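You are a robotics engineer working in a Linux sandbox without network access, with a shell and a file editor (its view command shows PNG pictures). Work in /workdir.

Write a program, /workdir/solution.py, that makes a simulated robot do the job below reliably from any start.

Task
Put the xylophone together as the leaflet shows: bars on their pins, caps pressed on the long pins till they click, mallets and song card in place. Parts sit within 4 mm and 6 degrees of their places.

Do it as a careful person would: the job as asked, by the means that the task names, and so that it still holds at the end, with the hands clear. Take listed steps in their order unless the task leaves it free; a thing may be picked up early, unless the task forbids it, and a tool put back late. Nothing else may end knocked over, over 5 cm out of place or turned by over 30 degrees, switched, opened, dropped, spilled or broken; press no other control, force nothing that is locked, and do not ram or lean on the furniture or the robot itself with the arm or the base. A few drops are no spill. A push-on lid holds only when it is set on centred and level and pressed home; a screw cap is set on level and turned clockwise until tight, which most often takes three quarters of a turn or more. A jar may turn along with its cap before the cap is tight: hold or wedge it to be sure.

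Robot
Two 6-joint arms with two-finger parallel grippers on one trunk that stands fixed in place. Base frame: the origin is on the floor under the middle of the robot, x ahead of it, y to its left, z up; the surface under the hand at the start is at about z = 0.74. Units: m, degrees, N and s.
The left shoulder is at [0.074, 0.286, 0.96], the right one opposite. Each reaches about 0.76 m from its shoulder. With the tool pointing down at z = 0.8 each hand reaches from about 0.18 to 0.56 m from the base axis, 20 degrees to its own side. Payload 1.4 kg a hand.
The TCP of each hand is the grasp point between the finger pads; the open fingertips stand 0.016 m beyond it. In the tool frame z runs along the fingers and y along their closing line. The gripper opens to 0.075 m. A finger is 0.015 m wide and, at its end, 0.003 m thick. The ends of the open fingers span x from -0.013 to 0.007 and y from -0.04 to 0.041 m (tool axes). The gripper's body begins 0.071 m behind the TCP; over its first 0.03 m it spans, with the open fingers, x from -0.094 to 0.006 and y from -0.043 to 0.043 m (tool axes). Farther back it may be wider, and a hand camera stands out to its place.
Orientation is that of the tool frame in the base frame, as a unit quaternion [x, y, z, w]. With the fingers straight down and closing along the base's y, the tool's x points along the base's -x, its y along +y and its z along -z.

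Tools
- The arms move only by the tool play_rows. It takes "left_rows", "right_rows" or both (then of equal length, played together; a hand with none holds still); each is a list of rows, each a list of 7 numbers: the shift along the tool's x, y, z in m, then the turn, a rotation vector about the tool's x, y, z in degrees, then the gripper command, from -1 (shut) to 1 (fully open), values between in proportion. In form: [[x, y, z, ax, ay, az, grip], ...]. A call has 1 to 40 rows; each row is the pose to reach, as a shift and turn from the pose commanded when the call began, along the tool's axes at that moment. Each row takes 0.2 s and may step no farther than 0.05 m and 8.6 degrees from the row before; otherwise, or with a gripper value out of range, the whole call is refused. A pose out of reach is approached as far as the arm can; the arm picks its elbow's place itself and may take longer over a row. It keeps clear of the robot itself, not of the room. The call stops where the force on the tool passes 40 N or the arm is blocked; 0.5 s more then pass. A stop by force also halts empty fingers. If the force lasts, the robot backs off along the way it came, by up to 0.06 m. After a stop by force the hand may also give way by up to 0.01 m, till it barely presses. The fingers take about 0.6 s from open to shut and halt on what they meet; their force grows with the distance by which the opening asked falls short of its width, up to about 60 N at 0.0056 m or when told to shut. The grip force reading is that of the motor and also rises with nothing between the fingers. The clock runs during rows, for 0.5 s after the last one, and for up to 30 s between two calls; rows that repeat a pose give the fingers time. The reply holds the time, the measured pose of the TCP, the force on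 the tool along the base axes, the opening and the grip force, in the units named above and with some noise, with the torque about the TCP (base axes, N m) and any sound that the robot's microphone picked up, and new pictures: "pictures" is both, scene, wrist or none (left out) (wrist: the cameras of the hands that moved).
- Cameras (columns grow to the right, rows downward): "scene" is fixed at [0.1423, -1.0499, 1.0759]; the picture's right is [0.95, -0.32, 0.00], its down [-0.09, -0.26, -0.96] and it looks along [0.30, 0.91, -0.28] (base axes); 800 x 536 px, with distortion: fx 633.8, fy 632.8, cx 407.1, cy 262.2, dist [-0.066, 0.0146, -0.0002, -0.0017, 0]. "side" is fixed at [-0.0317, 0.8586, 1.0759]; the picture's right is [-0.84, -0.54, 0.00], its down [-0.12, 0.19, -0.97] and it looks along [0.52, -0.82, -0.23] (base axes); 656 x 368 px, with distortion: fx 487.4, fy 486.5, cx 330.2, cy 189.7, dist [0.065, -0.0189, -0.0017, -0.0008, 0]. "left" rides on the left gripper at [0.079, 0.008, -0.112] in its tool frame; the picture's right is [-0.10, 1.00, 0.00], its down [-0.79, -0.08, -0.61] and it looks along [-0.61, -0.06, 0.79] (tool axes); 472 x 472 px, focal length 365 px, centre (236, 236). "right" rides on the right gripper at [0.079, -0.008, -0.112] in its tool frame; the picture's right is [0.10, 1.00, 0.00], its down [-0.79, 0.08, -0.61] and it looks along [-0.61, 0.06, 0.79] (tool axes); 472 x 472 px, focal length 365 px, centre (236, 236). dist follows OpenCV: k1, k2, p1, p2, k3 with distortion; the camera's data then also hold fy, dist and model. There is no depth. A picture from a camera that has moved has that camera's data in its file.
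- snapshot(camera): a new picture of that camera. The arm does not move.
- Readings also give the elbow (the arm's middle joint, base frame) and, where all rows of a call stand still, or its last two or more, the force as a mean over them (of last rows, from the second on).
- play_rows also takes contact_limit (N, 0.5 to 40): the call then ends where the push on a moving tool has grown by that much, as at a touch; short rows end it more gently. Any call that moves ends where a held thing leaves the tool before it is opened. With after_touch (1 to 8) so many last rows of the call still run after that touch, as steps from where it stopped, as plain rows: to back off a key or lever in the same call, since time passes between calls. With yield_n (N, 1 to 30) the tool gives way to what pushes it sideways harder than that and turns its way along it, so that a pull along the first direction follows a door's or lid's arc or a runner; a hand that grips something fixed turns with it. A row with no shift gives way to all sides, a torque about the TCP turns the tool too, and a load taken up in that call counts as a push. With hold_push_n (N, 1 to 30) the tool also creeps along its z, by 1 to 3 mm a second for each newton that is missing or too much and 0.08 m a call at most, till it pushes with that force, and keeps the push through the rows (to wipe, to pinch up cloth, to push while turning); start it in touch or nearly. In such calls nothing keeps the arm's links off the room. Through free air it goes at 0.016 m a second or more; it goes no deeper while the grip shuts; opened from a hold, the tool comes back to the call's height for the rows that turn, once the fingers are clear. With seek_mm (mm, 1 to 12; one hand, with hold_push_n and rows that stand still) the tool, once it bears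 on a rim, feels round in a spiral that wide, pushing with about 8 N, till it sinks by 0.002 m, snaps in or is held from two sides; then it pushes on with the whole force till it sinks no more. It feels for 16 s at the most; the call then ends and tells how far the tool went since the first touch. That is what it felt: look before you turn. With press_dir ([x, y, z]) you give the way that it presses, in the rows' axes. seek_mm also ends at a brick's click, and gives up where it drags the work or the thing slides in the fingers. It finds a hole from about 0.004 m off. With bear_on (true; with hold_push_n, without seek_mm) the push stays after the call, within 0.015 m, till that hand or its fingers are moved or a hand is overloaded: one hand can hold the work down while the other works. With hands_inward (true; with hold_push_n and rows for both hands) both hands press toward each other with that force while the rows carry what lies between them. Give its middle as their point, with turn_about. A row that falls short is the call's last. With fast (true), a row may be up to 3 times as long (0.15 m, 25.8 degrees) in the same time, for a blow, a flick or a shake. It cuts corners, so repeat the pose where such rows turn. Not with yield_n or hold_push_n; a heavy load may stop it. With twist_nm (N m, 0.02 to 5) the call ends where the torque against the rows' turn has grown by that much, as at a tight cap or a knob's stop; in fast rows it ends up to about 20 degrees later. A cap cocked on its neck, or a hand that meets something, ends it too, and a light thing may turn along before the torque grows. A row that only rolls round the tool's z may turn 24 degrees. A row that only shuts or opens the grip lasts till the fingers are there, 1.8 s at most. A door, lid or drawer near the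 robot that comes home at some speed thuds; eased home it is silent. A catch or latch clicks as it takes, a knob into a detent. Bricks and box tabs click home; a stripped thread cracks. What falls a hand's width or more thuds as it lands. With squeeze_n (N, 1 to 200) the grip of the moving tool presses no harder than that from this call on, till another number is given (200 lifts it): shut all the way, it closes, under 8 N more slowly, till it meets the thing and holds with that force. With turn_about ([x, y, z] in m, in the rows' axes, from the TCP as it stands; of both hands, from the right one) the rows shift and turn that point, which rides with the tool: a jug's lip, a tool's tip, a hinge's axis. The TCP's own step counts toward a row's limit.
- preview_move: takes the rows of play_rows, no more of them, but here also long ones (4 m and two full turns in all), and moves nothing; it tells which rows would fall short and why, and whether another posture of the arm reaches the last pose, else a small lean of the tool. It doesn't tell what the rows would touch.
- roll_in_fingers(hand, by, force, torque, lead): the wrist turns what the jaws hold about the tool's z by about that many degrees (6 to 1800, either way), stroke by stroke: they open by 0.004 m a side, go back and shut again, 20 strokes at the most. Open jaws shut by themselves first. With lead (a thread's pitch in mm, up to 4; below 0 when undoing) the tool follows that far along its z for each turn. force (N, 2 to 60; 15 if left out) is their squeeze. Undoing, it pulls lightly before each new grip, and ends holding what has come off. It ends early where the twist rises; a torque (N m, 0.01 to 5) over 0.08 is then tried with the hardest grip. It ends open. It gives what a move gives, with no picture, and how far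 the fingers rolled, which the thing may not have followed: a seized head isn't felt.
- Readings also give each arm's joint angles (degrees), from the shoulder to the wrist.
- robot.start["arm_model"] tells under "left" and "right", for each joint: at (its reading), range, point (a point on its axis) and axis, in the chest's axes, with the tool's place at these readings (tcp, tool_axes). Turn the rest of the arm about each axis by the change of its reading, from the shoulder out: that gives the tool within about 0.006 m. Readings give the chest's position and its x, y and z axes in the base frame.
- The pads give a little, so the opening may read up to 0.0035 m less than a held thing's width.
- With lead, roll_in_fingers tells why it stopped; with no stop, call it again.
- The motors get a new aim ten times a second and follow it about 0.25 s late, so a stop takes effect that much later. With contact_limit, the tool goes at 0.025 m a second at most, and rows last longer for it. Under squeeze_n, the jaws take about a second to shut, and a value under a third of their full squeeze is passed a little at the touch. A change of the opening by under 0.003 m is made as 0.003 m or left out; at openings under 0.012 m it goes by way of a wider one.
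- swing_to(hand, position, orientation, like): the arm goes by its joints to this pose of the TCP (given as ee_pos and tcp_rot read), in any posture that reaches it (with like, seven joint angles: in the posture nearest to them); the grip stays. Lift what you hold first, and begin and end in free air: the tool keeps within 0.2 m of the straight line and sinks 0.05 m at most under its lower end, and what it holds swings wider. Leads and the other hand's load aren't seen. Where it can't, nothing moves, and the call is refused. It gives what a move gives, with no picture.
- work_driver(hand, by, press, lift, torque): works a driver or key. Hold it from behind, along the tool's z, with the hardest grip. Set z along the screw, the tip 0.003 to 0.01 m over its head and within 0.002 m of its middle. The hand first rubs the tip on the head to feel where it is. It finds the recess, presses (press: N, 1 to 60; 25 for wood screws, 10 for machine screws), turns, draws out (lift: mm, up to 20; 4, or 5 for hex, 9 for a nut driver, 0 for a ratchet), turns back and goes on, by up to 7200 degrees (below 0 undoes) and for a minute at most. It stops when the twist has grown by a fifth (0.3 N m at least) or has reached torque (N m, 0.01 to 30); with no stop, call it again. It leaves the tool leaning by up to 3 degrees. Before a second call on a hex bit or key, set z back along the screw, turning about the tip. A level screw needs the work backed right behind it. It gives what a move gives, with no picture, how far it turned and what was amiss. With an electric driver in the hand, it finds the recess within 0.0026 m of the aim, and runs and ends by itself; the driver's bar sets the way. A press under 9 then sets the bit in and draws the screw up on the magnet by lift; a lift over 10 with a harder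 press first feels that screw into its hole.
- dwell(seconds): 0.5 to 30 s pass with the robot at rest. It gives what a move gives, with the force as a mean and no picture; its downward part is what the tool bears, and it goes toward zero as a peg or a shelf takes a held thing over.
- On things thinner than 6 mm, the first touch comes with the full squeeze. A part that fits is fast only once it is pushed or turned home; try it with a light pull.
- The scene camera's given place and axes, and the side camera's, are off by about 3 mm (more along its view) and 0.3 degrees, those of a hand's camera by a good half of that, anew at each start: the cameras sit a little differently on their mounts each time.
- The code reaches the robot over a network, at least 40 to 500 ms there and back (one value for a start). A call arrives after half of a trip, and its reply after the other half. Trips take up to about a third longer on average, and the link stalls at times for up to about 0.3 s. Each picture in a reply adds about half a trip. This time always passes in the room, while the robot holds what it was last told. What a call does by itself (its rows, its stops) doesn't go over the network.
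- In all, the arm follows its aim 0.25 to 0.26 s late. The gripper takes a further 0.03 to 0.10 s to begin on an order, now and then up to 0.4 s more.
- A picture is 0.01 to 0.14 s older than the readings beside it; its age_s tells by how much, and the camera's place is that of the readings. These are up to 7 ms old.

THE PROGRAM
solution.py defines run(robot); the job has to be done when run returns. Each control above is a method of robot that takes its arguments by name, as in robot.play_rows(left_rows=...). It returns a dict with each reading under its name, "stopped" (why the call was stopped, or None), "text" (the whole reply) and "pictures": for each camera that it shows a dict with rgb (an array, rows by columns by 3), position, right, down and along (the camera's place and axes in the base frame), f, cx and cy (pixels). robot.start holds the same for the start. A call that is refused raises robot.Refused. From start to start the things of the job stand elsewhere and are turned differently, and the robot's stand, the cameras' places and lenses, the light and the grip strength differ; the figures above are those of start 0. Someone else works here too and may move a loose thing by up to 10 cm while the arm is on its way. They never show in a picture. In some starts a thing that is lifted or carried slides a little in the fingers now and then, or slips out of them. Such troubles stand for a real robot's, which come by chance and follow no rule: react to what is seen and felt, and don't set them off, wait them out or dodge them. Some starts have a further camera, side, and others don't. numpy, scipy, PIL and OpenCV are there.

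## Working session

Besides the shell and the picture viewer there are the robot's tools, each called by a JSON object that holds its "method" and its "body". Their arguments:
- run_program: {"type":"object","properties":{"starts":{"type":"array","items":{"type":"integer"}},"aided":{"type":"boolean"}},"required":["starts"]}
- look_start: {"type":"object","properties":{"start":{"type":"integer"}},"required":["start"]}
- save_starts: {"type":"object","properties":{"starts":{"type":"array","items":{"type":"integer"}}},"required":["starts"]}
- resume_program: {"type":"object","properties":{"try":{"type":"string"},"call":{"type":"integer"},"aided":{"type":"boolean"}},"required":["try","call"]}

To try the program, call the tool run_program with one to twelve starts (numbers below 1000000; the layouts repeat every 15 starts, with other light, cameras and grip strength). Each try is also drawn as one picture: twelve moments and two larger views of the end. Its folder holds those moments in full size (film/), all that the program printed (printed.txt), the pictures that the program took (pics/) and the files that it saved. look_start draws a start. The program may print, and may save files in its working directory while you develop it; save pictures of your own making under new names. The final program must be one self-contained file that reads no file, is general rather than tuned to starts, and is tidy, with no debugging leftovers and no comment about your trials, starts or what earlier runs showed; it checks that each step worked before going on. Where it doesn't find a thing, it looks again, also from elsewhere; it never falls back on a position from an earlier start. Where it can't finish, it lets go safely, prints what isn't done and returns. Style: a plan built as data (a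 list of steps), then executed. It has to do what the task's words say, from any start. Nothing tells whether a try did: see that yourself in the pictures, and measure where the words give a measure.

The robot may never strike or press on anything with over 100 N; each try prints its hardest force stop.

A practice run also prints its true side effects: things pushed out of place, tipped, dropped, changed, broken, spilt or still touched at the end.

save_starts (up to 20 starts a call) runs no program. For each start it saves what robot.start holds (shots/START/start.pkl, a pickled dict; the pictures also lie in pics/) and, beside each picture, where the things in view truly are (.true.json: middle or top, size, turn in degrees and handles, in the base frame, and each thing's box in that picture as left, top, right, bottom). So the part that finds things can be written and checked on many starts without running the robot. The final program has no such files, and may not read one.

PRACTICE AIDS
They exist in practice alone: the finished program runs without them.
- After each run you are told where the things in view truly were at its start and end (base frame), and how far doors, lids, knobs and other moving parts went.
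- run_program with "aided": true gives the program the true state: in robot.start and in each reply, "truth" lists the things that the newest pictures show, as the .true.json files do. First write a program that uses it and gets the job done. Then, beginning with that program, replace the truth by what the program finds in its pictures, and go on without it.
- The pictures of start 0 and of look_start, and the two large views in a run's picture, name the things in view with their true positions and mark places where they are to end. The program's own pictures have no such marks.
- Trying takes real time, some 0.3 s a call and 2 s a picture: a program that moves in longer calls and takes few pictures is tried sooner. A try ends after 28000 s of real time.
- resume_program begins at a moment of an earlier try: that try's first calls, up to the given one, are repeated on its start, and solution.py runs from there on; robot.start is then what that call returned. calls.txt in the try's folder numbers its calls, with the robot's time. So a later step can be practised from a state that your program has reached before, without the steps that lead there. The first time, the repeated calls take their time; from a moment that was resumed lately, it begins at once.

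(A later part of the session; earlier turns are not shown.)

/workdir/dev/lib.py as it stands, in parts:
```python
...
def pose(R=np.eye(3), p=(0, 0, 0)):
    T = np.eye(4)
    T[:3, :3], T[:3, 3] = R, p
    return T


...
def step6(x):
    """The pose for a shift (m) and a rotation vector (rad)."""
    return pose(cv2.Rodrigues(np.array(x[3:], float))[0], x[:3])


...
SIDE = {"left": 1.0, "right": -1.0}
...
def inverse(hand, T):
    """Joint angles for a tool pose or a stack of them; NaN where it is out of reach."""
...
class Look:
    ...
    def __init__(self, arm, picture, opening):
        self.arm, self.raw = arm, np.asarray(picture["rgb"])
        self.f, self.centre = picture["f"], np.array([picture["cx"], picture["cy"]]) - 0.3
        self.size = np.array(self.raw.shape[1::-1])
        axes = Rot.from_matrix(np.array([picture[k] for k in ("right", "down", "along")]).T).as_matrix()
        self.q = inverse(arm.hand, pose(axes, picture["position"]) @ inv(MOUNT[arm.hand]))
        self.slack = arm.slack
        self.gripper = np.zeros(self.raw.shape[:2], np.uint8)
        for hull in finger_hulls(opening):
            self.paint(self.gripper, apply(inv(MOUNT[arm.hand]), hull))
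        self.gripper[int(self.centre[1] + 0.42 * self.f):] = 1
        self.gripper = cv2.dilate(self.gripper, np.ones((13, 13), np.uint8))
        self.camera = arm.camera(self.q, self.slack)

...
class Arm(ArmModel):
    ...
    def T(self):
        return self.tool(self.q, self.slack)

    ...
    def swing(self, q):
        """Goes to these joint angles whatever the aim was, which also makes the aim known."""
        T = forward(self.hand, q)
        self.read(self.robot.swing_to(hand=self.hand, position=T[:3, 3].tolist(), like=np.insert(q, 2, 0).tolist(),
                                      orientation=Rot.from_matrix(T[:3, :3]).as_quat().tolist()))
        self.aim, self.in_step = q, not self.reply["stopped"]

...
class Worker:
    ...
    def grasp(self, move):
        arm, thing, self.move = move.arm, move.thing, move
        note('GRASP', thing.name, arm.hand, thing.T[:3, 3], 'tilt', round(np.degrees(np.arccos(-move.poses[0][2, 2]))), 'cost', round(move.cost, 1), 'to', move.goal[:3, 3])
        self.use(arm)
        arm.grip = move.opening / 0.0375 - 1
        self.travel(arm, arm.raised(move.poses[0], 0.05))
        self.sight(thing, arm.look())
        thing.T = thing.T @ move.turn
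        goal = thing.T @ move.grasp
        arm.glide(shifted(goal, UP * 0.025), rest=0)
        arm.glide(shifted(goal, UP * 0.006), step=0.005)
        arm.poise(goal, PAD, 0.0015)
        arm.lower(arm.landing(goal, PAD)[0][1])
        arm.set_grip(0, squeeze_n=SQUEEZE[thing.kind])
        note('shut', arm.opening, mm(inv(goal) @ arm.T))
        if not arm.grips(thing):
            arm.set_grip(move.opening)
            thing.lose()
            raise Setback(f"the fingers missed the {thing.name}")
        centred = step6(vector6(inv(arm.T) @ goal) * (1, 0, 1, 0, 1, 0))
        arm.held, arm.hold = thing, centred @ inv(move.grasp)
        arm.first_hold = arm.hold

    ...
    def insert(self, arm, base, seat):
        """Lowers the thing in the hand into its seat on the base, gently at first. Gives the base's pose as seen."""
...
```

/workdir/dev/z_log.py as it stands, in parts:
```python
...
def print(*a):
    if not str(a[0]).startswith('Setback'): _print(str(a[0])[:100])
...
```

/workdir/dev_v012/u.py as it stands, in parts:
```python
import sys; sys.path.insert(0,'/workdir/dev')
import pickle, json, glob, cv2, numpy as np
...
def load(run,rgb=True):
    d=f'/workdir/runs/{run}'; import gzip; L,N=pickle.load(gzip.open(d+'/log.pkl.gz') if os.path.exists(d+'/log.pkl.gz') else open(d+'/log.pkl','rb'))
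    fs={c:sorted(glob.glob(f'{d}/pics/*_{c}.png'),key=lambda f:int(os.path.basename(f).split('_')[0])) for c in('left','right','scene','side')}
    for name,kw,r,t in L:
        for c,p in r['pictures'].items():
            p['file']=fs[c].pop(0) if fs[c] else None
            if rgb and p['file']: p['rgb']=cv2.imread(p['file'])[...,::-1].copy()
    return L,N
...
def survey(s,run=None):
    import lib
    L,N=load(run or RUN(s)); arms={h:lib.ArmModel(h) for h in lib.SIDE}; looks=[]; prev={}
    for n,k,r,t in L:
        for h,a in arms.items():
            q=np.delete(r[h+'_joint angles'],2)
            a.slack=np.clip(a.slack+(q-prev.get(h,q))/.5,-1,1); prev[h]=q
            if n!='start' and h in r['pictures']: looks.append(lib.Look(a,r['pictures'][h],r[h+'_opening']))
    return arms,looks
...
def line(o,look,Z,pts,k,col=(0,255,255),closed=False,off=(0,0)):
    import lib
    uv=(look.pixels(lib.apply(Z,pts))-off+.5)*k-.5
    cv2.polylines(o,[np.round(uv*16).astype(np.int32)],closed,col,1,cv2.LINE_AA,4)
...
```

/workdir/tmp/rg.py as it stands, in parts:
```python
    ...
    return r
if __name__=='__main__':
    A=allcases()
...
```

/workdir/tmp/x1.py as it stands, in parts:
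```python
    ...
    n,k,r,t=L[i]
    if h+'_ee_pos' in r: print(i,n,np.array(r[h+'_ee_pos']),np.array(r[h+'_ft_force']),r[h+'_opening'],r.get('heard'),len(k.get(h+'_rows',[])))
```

View /workdir/tmp/a.png

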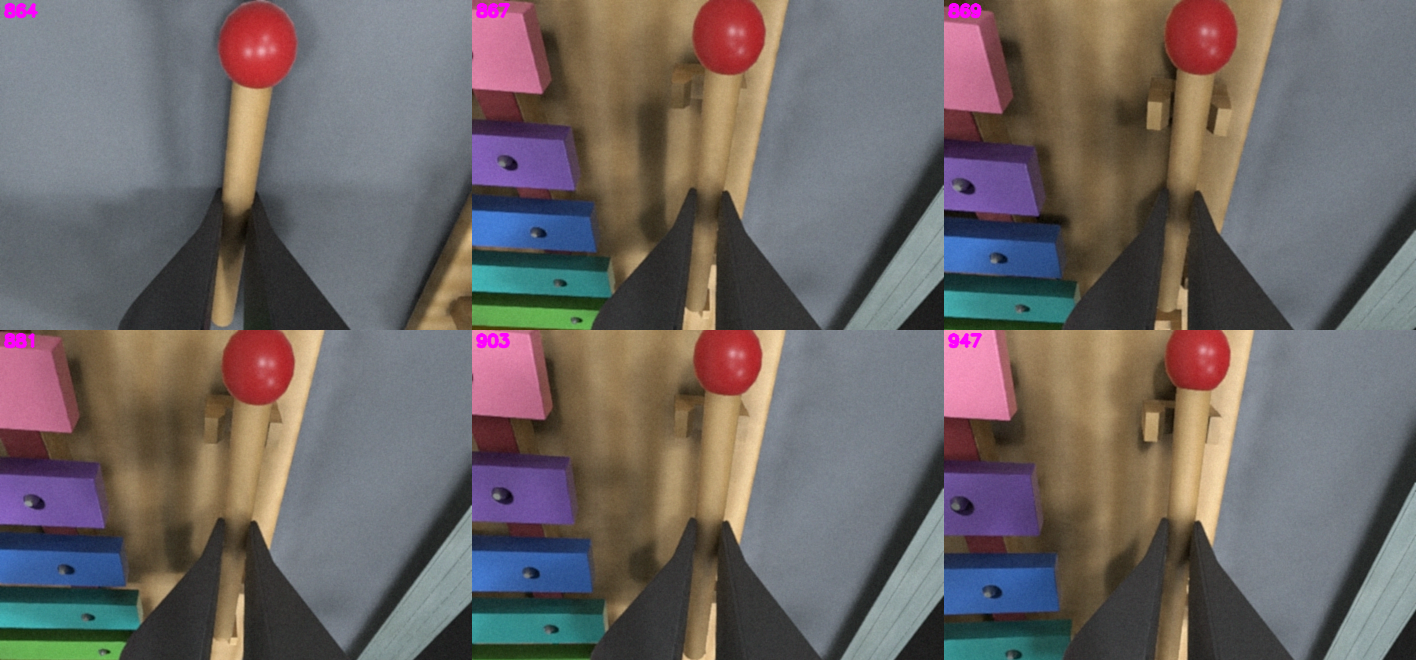

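```bash
cd /workdir; cat > tmp/x6.py <<'E'
import sys; sys.path.insert(0,'/workdir/dev')
from u import *; import lib; from lib import *
run,h,a,b,st=sys.argv[1],sys.argv[2],*map(int,sys.argv[3:6]); L,N=load(run,False); T=None; k0=0
for i,(n,k,r,t) in enumerate(L[:b]):
    if n=='swing_to' and k['hand']==h: T=pose(Rot.from_quat(k['orientation']).as_matrix(),k['position'])
    elif h+'_rows' in k and T is not None:
        x=np.float64(k[h+'_rows'][-1]); T=T@step6(np.r_[x[:3],np.radians(x[3:6])])
        if i>=a:
            k0+=1; q=np.delete(r[h+'_joint angles'],2)
            if k0%st==0 or r['text'].strip(): print(i,q.round(0),(inverse(h,T)-q).round(1),np.array(r[h+'_ft_force']).round(),r['text'].strip()[:150].replace('\n',' '))
E
python tmp/x6.py 018_start87 right 838 870 1 | cut -c1-200
```

```text
838 [34. 51. 69. 54. 90. 34.] [ 0.2  0.8 -0.2  1.3  0.3  0. ] [ 0. -1.  1.] 
839 [34. 51. 69. 54. 90. 34.] [ 0.1  0.6 -0.2  1.6  0.3 -0. ] [1. 0. 2.] 
840 [34. 51. 69. 54. 90. 34.] [ 0.6  0.3 -0.1  1.5  0.3 -0. ] [ 1. -0.  2.] 
841 [34. 51. 69. 55. 89. 34.] [ 0.5  0.1 -0.1  1.2  0.3 -0. ] [-1. -1.  1.] 
842 [34. 51. 69. 55. 89. 34.] [ 0.2 -0.2 -0.1 -0.1  0.2 -0. ] [-3. -2.  1.] 
843 [34. 52. 69. 54. 89. 34.] [ 0.   1.1 -0.2  0.7  0.4 -0. ] [-1. -0.  5.] 
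844 [36. 51. 70. 53. 94. 34.] [ 0.6 -1.3  1.  -1.   1.8 -0.4] [6. 4. 4.] 
845 [36. 51. 70. 53. 95. 34.] [ 0.7  0.7  1.3 -1.4  1.7 -0.1] [4. 2. 8.] 
846 [36. 51. 70. 53. 95. 34.] [ 0.6  2.   2.1 -1.8  1.6 -0.2] [ 1. -1. 11.] 
847 [36. 51. 70. 53. 95. 34.] [ 0.5  3.5  2.7 -2.   1.8 -0.1] [ 3.  1. 17.] 
848 [36. 51. 70. 53. 95. 34.] [ 0.5  5.   3.3 -2.   2.  -0. ] [ 1. -1. 19.] 
849 [36. 51. 70. 53. 95. 34.] [ 0.4  6.4  3.6 -2.2  2.1 -0. ] [ 0. -1. 24.] heard: snap
850 [36. 51. 70. 53. 95. 34.] [ 0.2  0.   0.1 -0.   0.3 -0.1] [-0. -0.  3.] 
851 [36. 51. 70. 53. 95. 34.] [ 0.1 -0.3 -0.1 -0.1  0.1  0. ] [-3. -2. -0.] 
852 [36. 49. 64. 62. 95. 34.] [ 0.1 -2.6 -1.4  1.5  0.2 -0.1] [-1.  0. -2.] 
853 [ 24.  30. 108.  39.  94.  30.] [-0.3 -2.9  0.9 -0.9 -0.  -0.5] [ 5.  3. -1.] 
855 [ 25.  33. 109.  35.  94.  32.] [ 0.1 -0.3  0.7 -1.   0.4  0.5] [1. 0. 2.] 
856 [ 25.  36. 111.  30.  94.  32.] [ 0.  -0.4  0.4 -0.3  0.5 -0.2] [1. 0. 3.] 
857 [ 25.  36. 111.  30.  94.  32.] [ 0.1 -0.4 -0.1  0.9  0.2 -0. ] [-2. -1.  2.] 
858 [ 25.  36. 111.  30.  93.  32.] [-0.  -0.3 -0.2  0.2  0.1 -0. ] [0. 1. 2.] 
859 [ 24.  36. 111.  30.  93.  32.] [ 0.4 -0.3 -0.2  1.   0.1  0. ] [-0. -1.  0.] 
860 [ 24.  36. 111.  30.  93.  32.] [ 0.1 -0.6 -0.1 -0.2  0.1  0. ] [-1. -1.  2.] 
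861 [ 24.  36. 111.  30.  93.  32.] [ 0.1 -0.6 -0.2 -0.   0.1  0. ] [-1.  0.  0.] 
862 [ 24.  37. 111.  30.  93.  32.] [ 0.  -0.1 -0.2 -0.  -0.   0. ] [-0. -0.  4.] 
863 [ 24.  37. 111.  30.  93.  32.] [ 0.  -0.2 -0.1 -0.2 -0.1  0.1] [-2. -2.  4.] 
865 [ 24.  31. 108.  39.  93.  32.] [ 0.  -2.8 -1.1  1.3 -0.  -0.1] [-0.  0. -4.] 
866 [ 56.  40.  90.  46.  83. -35.] [ 0.2  0.4  0.5 -0.7  0.8 -0.5] [-0. -1.  2.] 
868 [ 56.  42.  91.  42.  83. -36.] [ 0.2  0.4  0.9 -0.6  1.2 -0.8] [0. 0. 3.] 
```

```bash
cd /workdir; cat > tmp/x7.py <<'E'
import sys; sys.path.insert(0,'/workdir/dev')
from u import *; import lib; from lib import *
for run in sorted(os.path.basename(d) for d in glob.glob('runs/01[58]_*')):
  L,N=load(run,False); o=''
  for h in SIDE:
    T=None; rows=[]; last=None
    for i,(n,k,r,t) in enumerate(L):
        if h+'_joint angles' not in r: continue
        q=np.delete(r[h+'_joint angles'],2)
        if n=='swing_to' and k['hand']==h: T=pose(Rot.from_quat(k['orientation']).as_matrix(),k['position'])
        elif h+'_rows' in k and T is not None:
            x=np.float64(k[h+'_rows'][-1]); T=T@step6(np.r_[x[:3],np.radians(x[3:6])])
            if r['stopped'] or 'reach' in r['text']: T=None
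            elif q[1]>25: rows.append(np.r_[inverse(h,T)-q,q-last])
        last=q
    R=np.array(rows)
    for j in (1,3): o+=f" {h[0]}{j}: {np.nanmedian(R[R[:,6+j]<-2,j]):5.2f} {np.nanmedian(R[R[:,6+j]>2,j]):5.2f}"
  print(run[-2:],o)
E
python tmp/x7.py
```

```text
69  l1: -1.58  1.11 l3: -0.82  1.14 r1: -1.62  1.42 r3: -0.95  1.12
70  l1: -1.64  1.19 l3: -1.02  0.97 r1: -1.48  1.28 r3: -0.81  1.36
71  l1: -1.48  1.27 l3: -1.21  1.24 r1: -1.79  1.21 r3: -1.15  1.03
72  l1: -1.64  1.03 l3: -0.89  1.03 r1: -1.53  1.40 r3: -0.89  1.22
73  l1: -1.82  1.18 l3: -0.87  1.00 r1: -1.66  1.42 r3: -0.77  1.04
74  l1: -1.59  1.12 l3: -1.14  1.22 r1: -1.54  1.22 r3: -0.95  1.00
75  l1: -1.50  1.20 l3: -1.00  0.90 r1: -1.65  1.22 r3: -0.96  1.22
76  l1: -1.57  1.22 l3: -0.89  1.08 r1: -1.59  1.32 r3: -0.73  1.14
77  l1: -1.63  1.13 l3: -0.92  1.33 r1: -1.61  1.25 r3: -1.17  1.29
78  l1: -1.36  1.38 l3: -0.97  1.26 r1: -1.68  1.31 r3: -1.01  1.00
79  l1: -1.59  1.05 l3: -0.83  1.12 r1: -1.77  1.33 r3: -1.05  1.18
80  l1: -2.42  0.09 l3: -1.10  0.88 r1: -1.50  1.16 r3: -0.93  1.00
81  l1: -1.43  1.18 l3: -0.91  1.17 r1: -1.67  1.36 r3: -1.04  1.20
82  l1: -1.61  1.21 l3: -0.92  0.95 r1: -1.60  1.30 r3: -0.87  1.02
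83  l1: -1.55  1.24 l3: -0.77  1.10 r1: -1.80  0.94 r3: -0.65  1.48
84  l1: -1.41  1.26 l3: -0.91  1.10 r1: -1.82  1.08 r3: -1.27  0.89
85  l1: -1.40  1.46 l3: -0.78  1.28 r1: -1.61  1.17 r3: -1.05  1.06
86  l1: -1.59  1.30 l3: -1.12  1.22 r1: -1.69  1.31 r3: -0.75  1.35
87  l1: -1.47  1.13 l3: -1.02  0.91 r1: -1.93  1.06 r3: -1.07  0.71
88  l1: -1.59  1.40 l3: -0.79  1.31 r1: -1.67  1.21 r3: -0.77  1.23
89  l1: -1.50  1.15 l3: -1.16  1.27 r1: -1.49  1.01 r3: -0.86  1.35
90  l1: -1.54  1.12 l3: -1.00  1.17 r1: -1.69  1.19 r3: -0.97  1.05
91  l1: -1.58  1.25 l3: -1.00  1.31 r1: -1.58  1.27 r3: -0.86  1.03
92  l1: -1.54  1.42 l3: -1.00  1.26 r1: -1.66  1.24 r3: -1.09  1.01
```

```bash
cd /workdir; cat > tmp/x7.py <<'E'
import sys; sys.path.insert(0,'/workdir/dev')
from u import *; import lib; from lib import *
def series(run,h):
    L,N=load(run,False); T=None; rows=[]; last=None
    for i,(n,k,r,t) in enumerate(L):
        if h+'_joint angles' not in r: continue
        q=np.delete(r[h+'_joint angles'],2)
        if n=='swing_to' and k['hand']==h: T=pose(Rot.from_quat(k['orientation']).as_matrix(),k['position'])
        elif h+'_rows' in k and T is not None:
            x=np.float64(k[h+'_rows'][-1]); T=T@step6(np.r_[x[:3],np.radians(x[3:6])])
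            if r['stopped'] or 'reach' in r['text']: T=None
            else: rows.append(np.r_[i,inverse(h,T)-q,np.array(r[h+'_ft_force'])[2],'squeeze_n' in k])
        last=q
    return np.array(rows),L,N
if __name__=='__main__':
  o=np.full((720,1400,3),255,np.uint8)
  for m,(run,h) in enumerate((('015_start80','left'),('018_start87','right'),('018_start92','left'))):
    R,L,N=series(run,h); y0=120+240*m
    for d in(-2,-1,0,1,2): cv2.line(o,(0,y0-d*35),(1400,y0-d*35),(220,220,220) if d else (0,0,0))
    for x in range(0,1400,100): cv2.putText(o,str(x),(x,y0+110),0,.4,(0,0,0))
    for r in R[np.isfinite(R[:,1])]:
        for j,c in((1,(0,0,255)),(2,(0,160,0)),(3,(255,0,0))): cv2.circle(o,(int(r[0]),int(y0-np.clip(r[1+j],-3.2,3.2)*35)),2,c,-1)
  cv2.imwrite('tmp/a.png',o)
E
python tmp/x7.py
```

```text
(no output)
```

View /workdir/tmp/a.png

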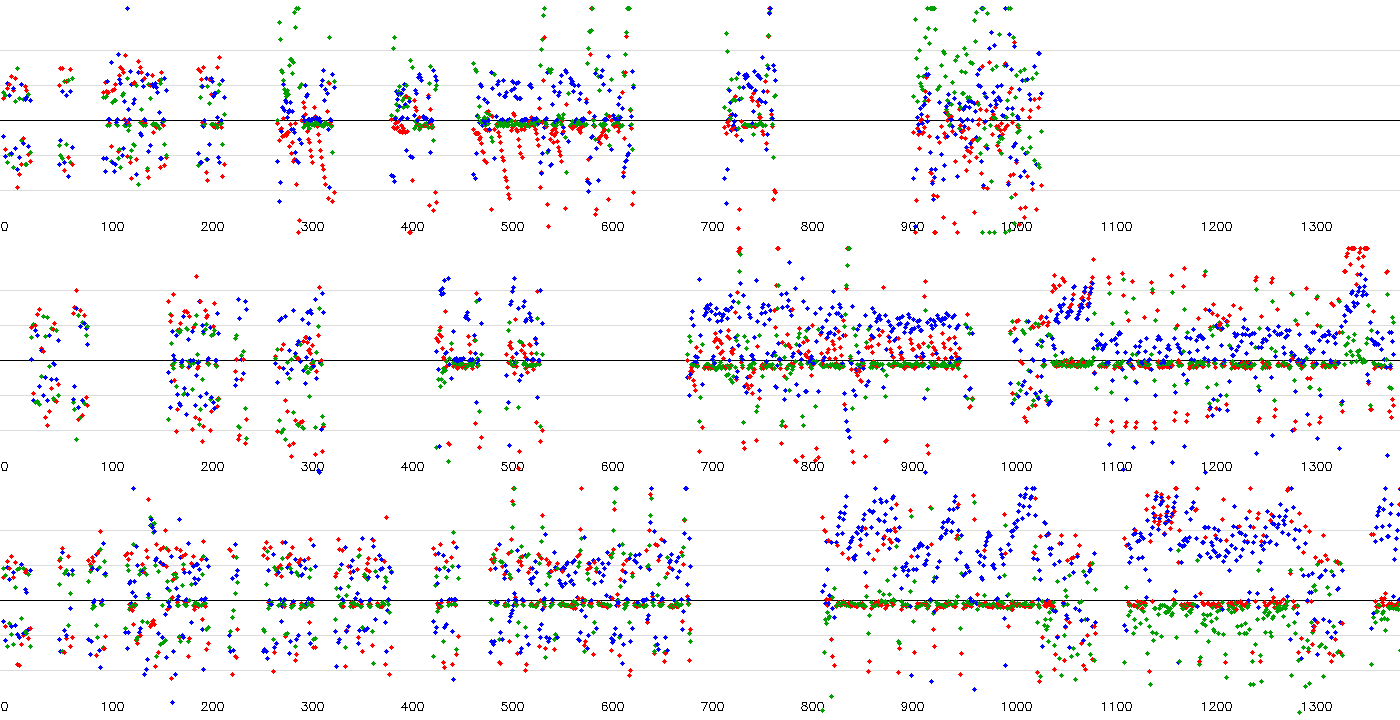

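```bash
cd /workdir/dev; wc -l [a-h]_*.py; cat e_arm.py
```

```text
   175 a_base.py
   208 b_things.py
   463 c_vision.py
   193 d_scene.py
   157 e_arm.py
   425 f_plan.py
   493 g_skills.py
    42 h_run.py
  2156 total

# ----------------------------------------------------------------------------- moving an arm

FRICTION = np.array([0.38, 0.34, 0.7, 0.8, 0.7, 0.7])
DROOP = np.array([0.0, 0.15, 0.15, 0.0, 0.0, 0.0])
RUN_UP = np.array([0.7, 0.8, 1.0, 1.3, 1.0, 1.0])
SHOULDER = np.eye(6)[1]
FINE_JOINTS = [0, 1, 3, 5]


class Setback(Exception):
    """A step did not go as planned."""


class Arm(ArmModel):
    """One arm. q is what its joints read, aim is what they were last told; it has the thing held at the pose hold.

    first_hold is how the thing was taken.
    """

    def __init__(self, robot, hand):
        super().__init__(hand)
        self.robot, self.grip, self.held, self.hold, self.first_hold = robot, 1.0, None, None, None
        self.q = self.aim = np.delete(robot.start[hand + "_joint angles"], 2)
        self.in_step, self.heard = False, ""
        self.read(robot.start)

    def read(self, reply):
        q = np.delete(reply[self.hand + "_joint angles"], 2)
        J = np.radians(jacobian(self.hand, q)[:3])
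        q = q + J.T @ np.linalg.solve(J @ J.T + 6e-6 * np.eye(3), reply[self.hand + "_ee_pos"] - forward(self.hand, q)[:3, 3])
        self.slack, self.q = np.clip(self.slack + (q - self.q) / 0.5, -1, 1), q
        self.reply, self.opening = reply, reply[self.hand + "_opening"]
        self.heard += str(reply.get("heard") or "")

    @property
    def T(self):
        return self.tool(self.q, self.slack)

    def look(self):
        return Look(self, self.robot.snapshot(camera=self.hand)["pictures"][self.hand], self.opening)

    def swing(self, q):
        """Goes to these joint angles whatever the aim was, which also makes the aim known."""
        T = forward(self.hand, q)
        self.read(self.robot.swing_to(hand=self.hand, position=T[:3, 3].tolist(), like=np.insert(q, 2, 0).tolist(),
                                      orientation=Rot.from_matrix(T[:3, :3]).as_quat().tolist()))
        self.aim, self.in_step = q, not self.reply["stopped"]

    def rows_between(self, a, b):
        move = jacobian(self.hand, (a + b) / 2) @ np.radians(b - a)
        return max(norm(move[:3]) / 0.036, np.degrees(norm(move[3:])) / 7, np.abs(b - a).max() / 7)

    def play(self, path, **options):
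        """Takes the aim through these joint angles, in a row each or more."""
        aims = [self.aim]
        for q in path:
            aims += list(np.linspace(aims[-1], q, int(self.rows_between(aims[-1], q)) + 2)[1:])
        for first in range(1, len(aims), 22):
            origin, part = inv(forward(self.hand, self.aim)), aims[first:first + 22]
            moves = [vector6(origin @ forward(self.hand, q)) for q in part]
            rows = [[*move[:3].tolist(), *np.degrees(move[3:]).tolist(), self.grip] for move in moves]
            self.read(self.robot.play_rows(**{self.hand + "_rows": rows}, **options))
            short = re.search(r"out of reach\D*(\d+)", self.reply["text"])
            self.aim = self.q if self.reply["stopped"] else aims[first + int(short[1]) - 2] if short else part[-1]
            if self.reply["stopped"] or short:
                self.in_step = False
                raise Setback(f"the {self.hand} arm was stopped: {self.reply['stopped'] or 'out of reach'}")

    def aim_for(self, q, way=0.0, force=(0, 0, 0), torque=(0, 0, 0)):
        """The aim at which the joints, coming this way, rest at q while the tool pushes with this force."""
        friction = FRICTION + 0.1 * SHOULDER * np.abs(gravity_torque(self.hand, q))
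        load = jacobian(self.hand, q).T @ np.r_[force, torque]
        return q + friction * np.clip(way, -1, 1) - DROOP + np.degrees(load / STIFFNESS)

    def follow(self, corners):
        """Goes through these joint angles at an even pace, easing in and out."""
        corners = np.array([self.q, *corners])
        marks = np.r_[0, np.cumsum([self.rows_between(a, b) + 1e-6 for a, b in zip(corners, corners[1:])])]
        pace = np.r_[0.5, np.ones(int(marks[-1] / 0.85)), 0.5, 0.2]
        points = np.array([np.interp(np.r_[0, np.cumsum(pace)] / pace.sum() * marks[-1], marks, c) for c in corners.T]).T
        ways = np.diff(points, axis=0) / pace[:, None] / 0.3
        self.play([self.aim_for(q, way) for q, way in zip(points[1:], ways)])

    def glide(self, T, force=(0, 0, 0), torque=(0, 0, 0), step=0.008, rest=1):
        """Moves the tool straight to the pose T."""
        start, goal = self.T, self.angles(T, self.slack)
        if not margin(goal) > 0:
            raise Setback(f"the {self.hand} arm cannot reach there")
        move = vector6(inv(start) @ T)
        shares = np.linspace(0, 1, int(max(norm(move[:3]) / step, norm(move[3:]) / 0.05)) + 2)
        points = [self.angles(start @ step6(move * s), self.slack) for s in shares]
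        aims = [self.aim_for(q, (goal - self.q) / 0.4, force, torque) for q in points if margin(q) > 0]
        self.play(aims + aims[-1:] * rest)

    def grips(self, thing):
        return 0.5 * WIDTH[thing.kind] - 0.0005 < self.opening < WIDTH[thing.kind] + 0.004

    def rise(self, height):
        self.glide(self.raised(self.T, height), step=0.012, rest=0)

    def raised(self, T, height, pull=0.0):
        """The pose T lifted, and drawn toward the shoulder as far as it takes to be in reach."""
        inward = unit((PAN_AXIS[self.hand] - T[:3, 3]) * (1, 1, 0))
        for extra in np.arange(0, 0.2, 0.005):
            lifted = shifted(T, UP * height + inward * (pull + extra))
            if self.angles(lifted)[2] > min(40, self.angles(T)[2]):
                break
        return lifted

    def set_grip(self, opening, **options):
        """Opens or shuts the fingers while the joints stay at ease."""
        self.grip = float(np.clip(opening / 0.0375 - 1, -1, 1))
        self.play([self.aim_for(self.q)] * 4, **options)

    def landing(self, T, point, turn_tolerance=0.0):
        """What the fine joints lack for the tool to head about as in T, with this point of it where T has it.

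        Also gives by how much the point would miss, sideways, and the heading, if only the shoulder went on.
        """
        now = self.T
        J = np.radians(jacobian(self.hand, self.q + self.bend(self.q, self.slack)))
        J = np.r_[J[:3] + np.cross(J[3:].T, now[:3, :3] @ point).T, J[5:]][:, FINE_JOINTS]
        miss = np.r_[apply(T, point) - apply(now, point), rotvec(T[:3, :3] @ now[:3, :3].T)[2]]
        lack = np.zeros(6)
        lack[FINE_JOINTS] = np.linalg.solve(J, miss * (1, 1, 1, abs(miss[3]) > np.radians(turn_tolerance)))
        miss = miss - J[:, 1] * miss[2] / J[2, 1]
        return lack, norm(miss[:2]), abs(np.degrees(miss[3])), np.abs(lack[FINE_JOINTS]) * norm(J[:2].T)

    def poise(self, T, point, tolerance, turn_tolerance=2.0, gap=0.7):
        """Trims the joints till lowering the shoulder, by about gap degrees, will land the tool's point as in T.

        The joints stick and slip, so each trim takes a run-up, and is tried till it comes out close enough.
        """
        bias = np.zeros(6)
        for attempt in range(14):
            lack, miss, turn, shares = self.landing(T, point, 0.7 * turn_tolerance)
            blocked = np.abs(bias).max() > 1.0
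            if blocked or miss < tolerance * (1 + 0.05 * attempt) and turn < turn_tolerance and lack[1] > 0.25:
                break
            lack[1] -= gap
            moving = np.zeros(6, bool)
            moving[FINE_JOINTS] = (shares[0] > 0.6 * tolerance, abs(lack[1]) > gap - 0.25,
                                   shares[2] > 0.6 * tolerance, turn > 0.7 * turn_tolerance)
            moving[3] |= not moving.any()
            goal = self.q + lack * moving
            back = np.minimum(goal - RUN_UP * moving, self.q)
            end = self.aim_for(goal + bias * moving, 1.0 * moving)
            self.play([self.aim_for(back, -1.0 * (back < self.q))] * 2 + [self.aim_for(back, 1.0 * moving), end, end])
            bias += 0.4 * np.clip(goal - self.q, -0.6, 0.6) * moving
        if attempt > 3: note('poise', attempt, round(miss * 1e3, 2), round(turn, 2), lack.round(2), bias.round(2))

    def lower(self, degrees, force=0.0):
        """Turns the shoulder alone, which takes the tool down; what it meets there gets about this force."""
        load = np.degrees(-force * jacobian(self.hand, self.q)[2, 1] / STIFFNESS[1])
        first, last = (self.aim_for(self.q + SHOULDER * d, SHOULDER) for d in (0, degrees + load))
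        self.play([*np.linspace(first, last, int((degrees + load) / 0.4) + 2), last])
```

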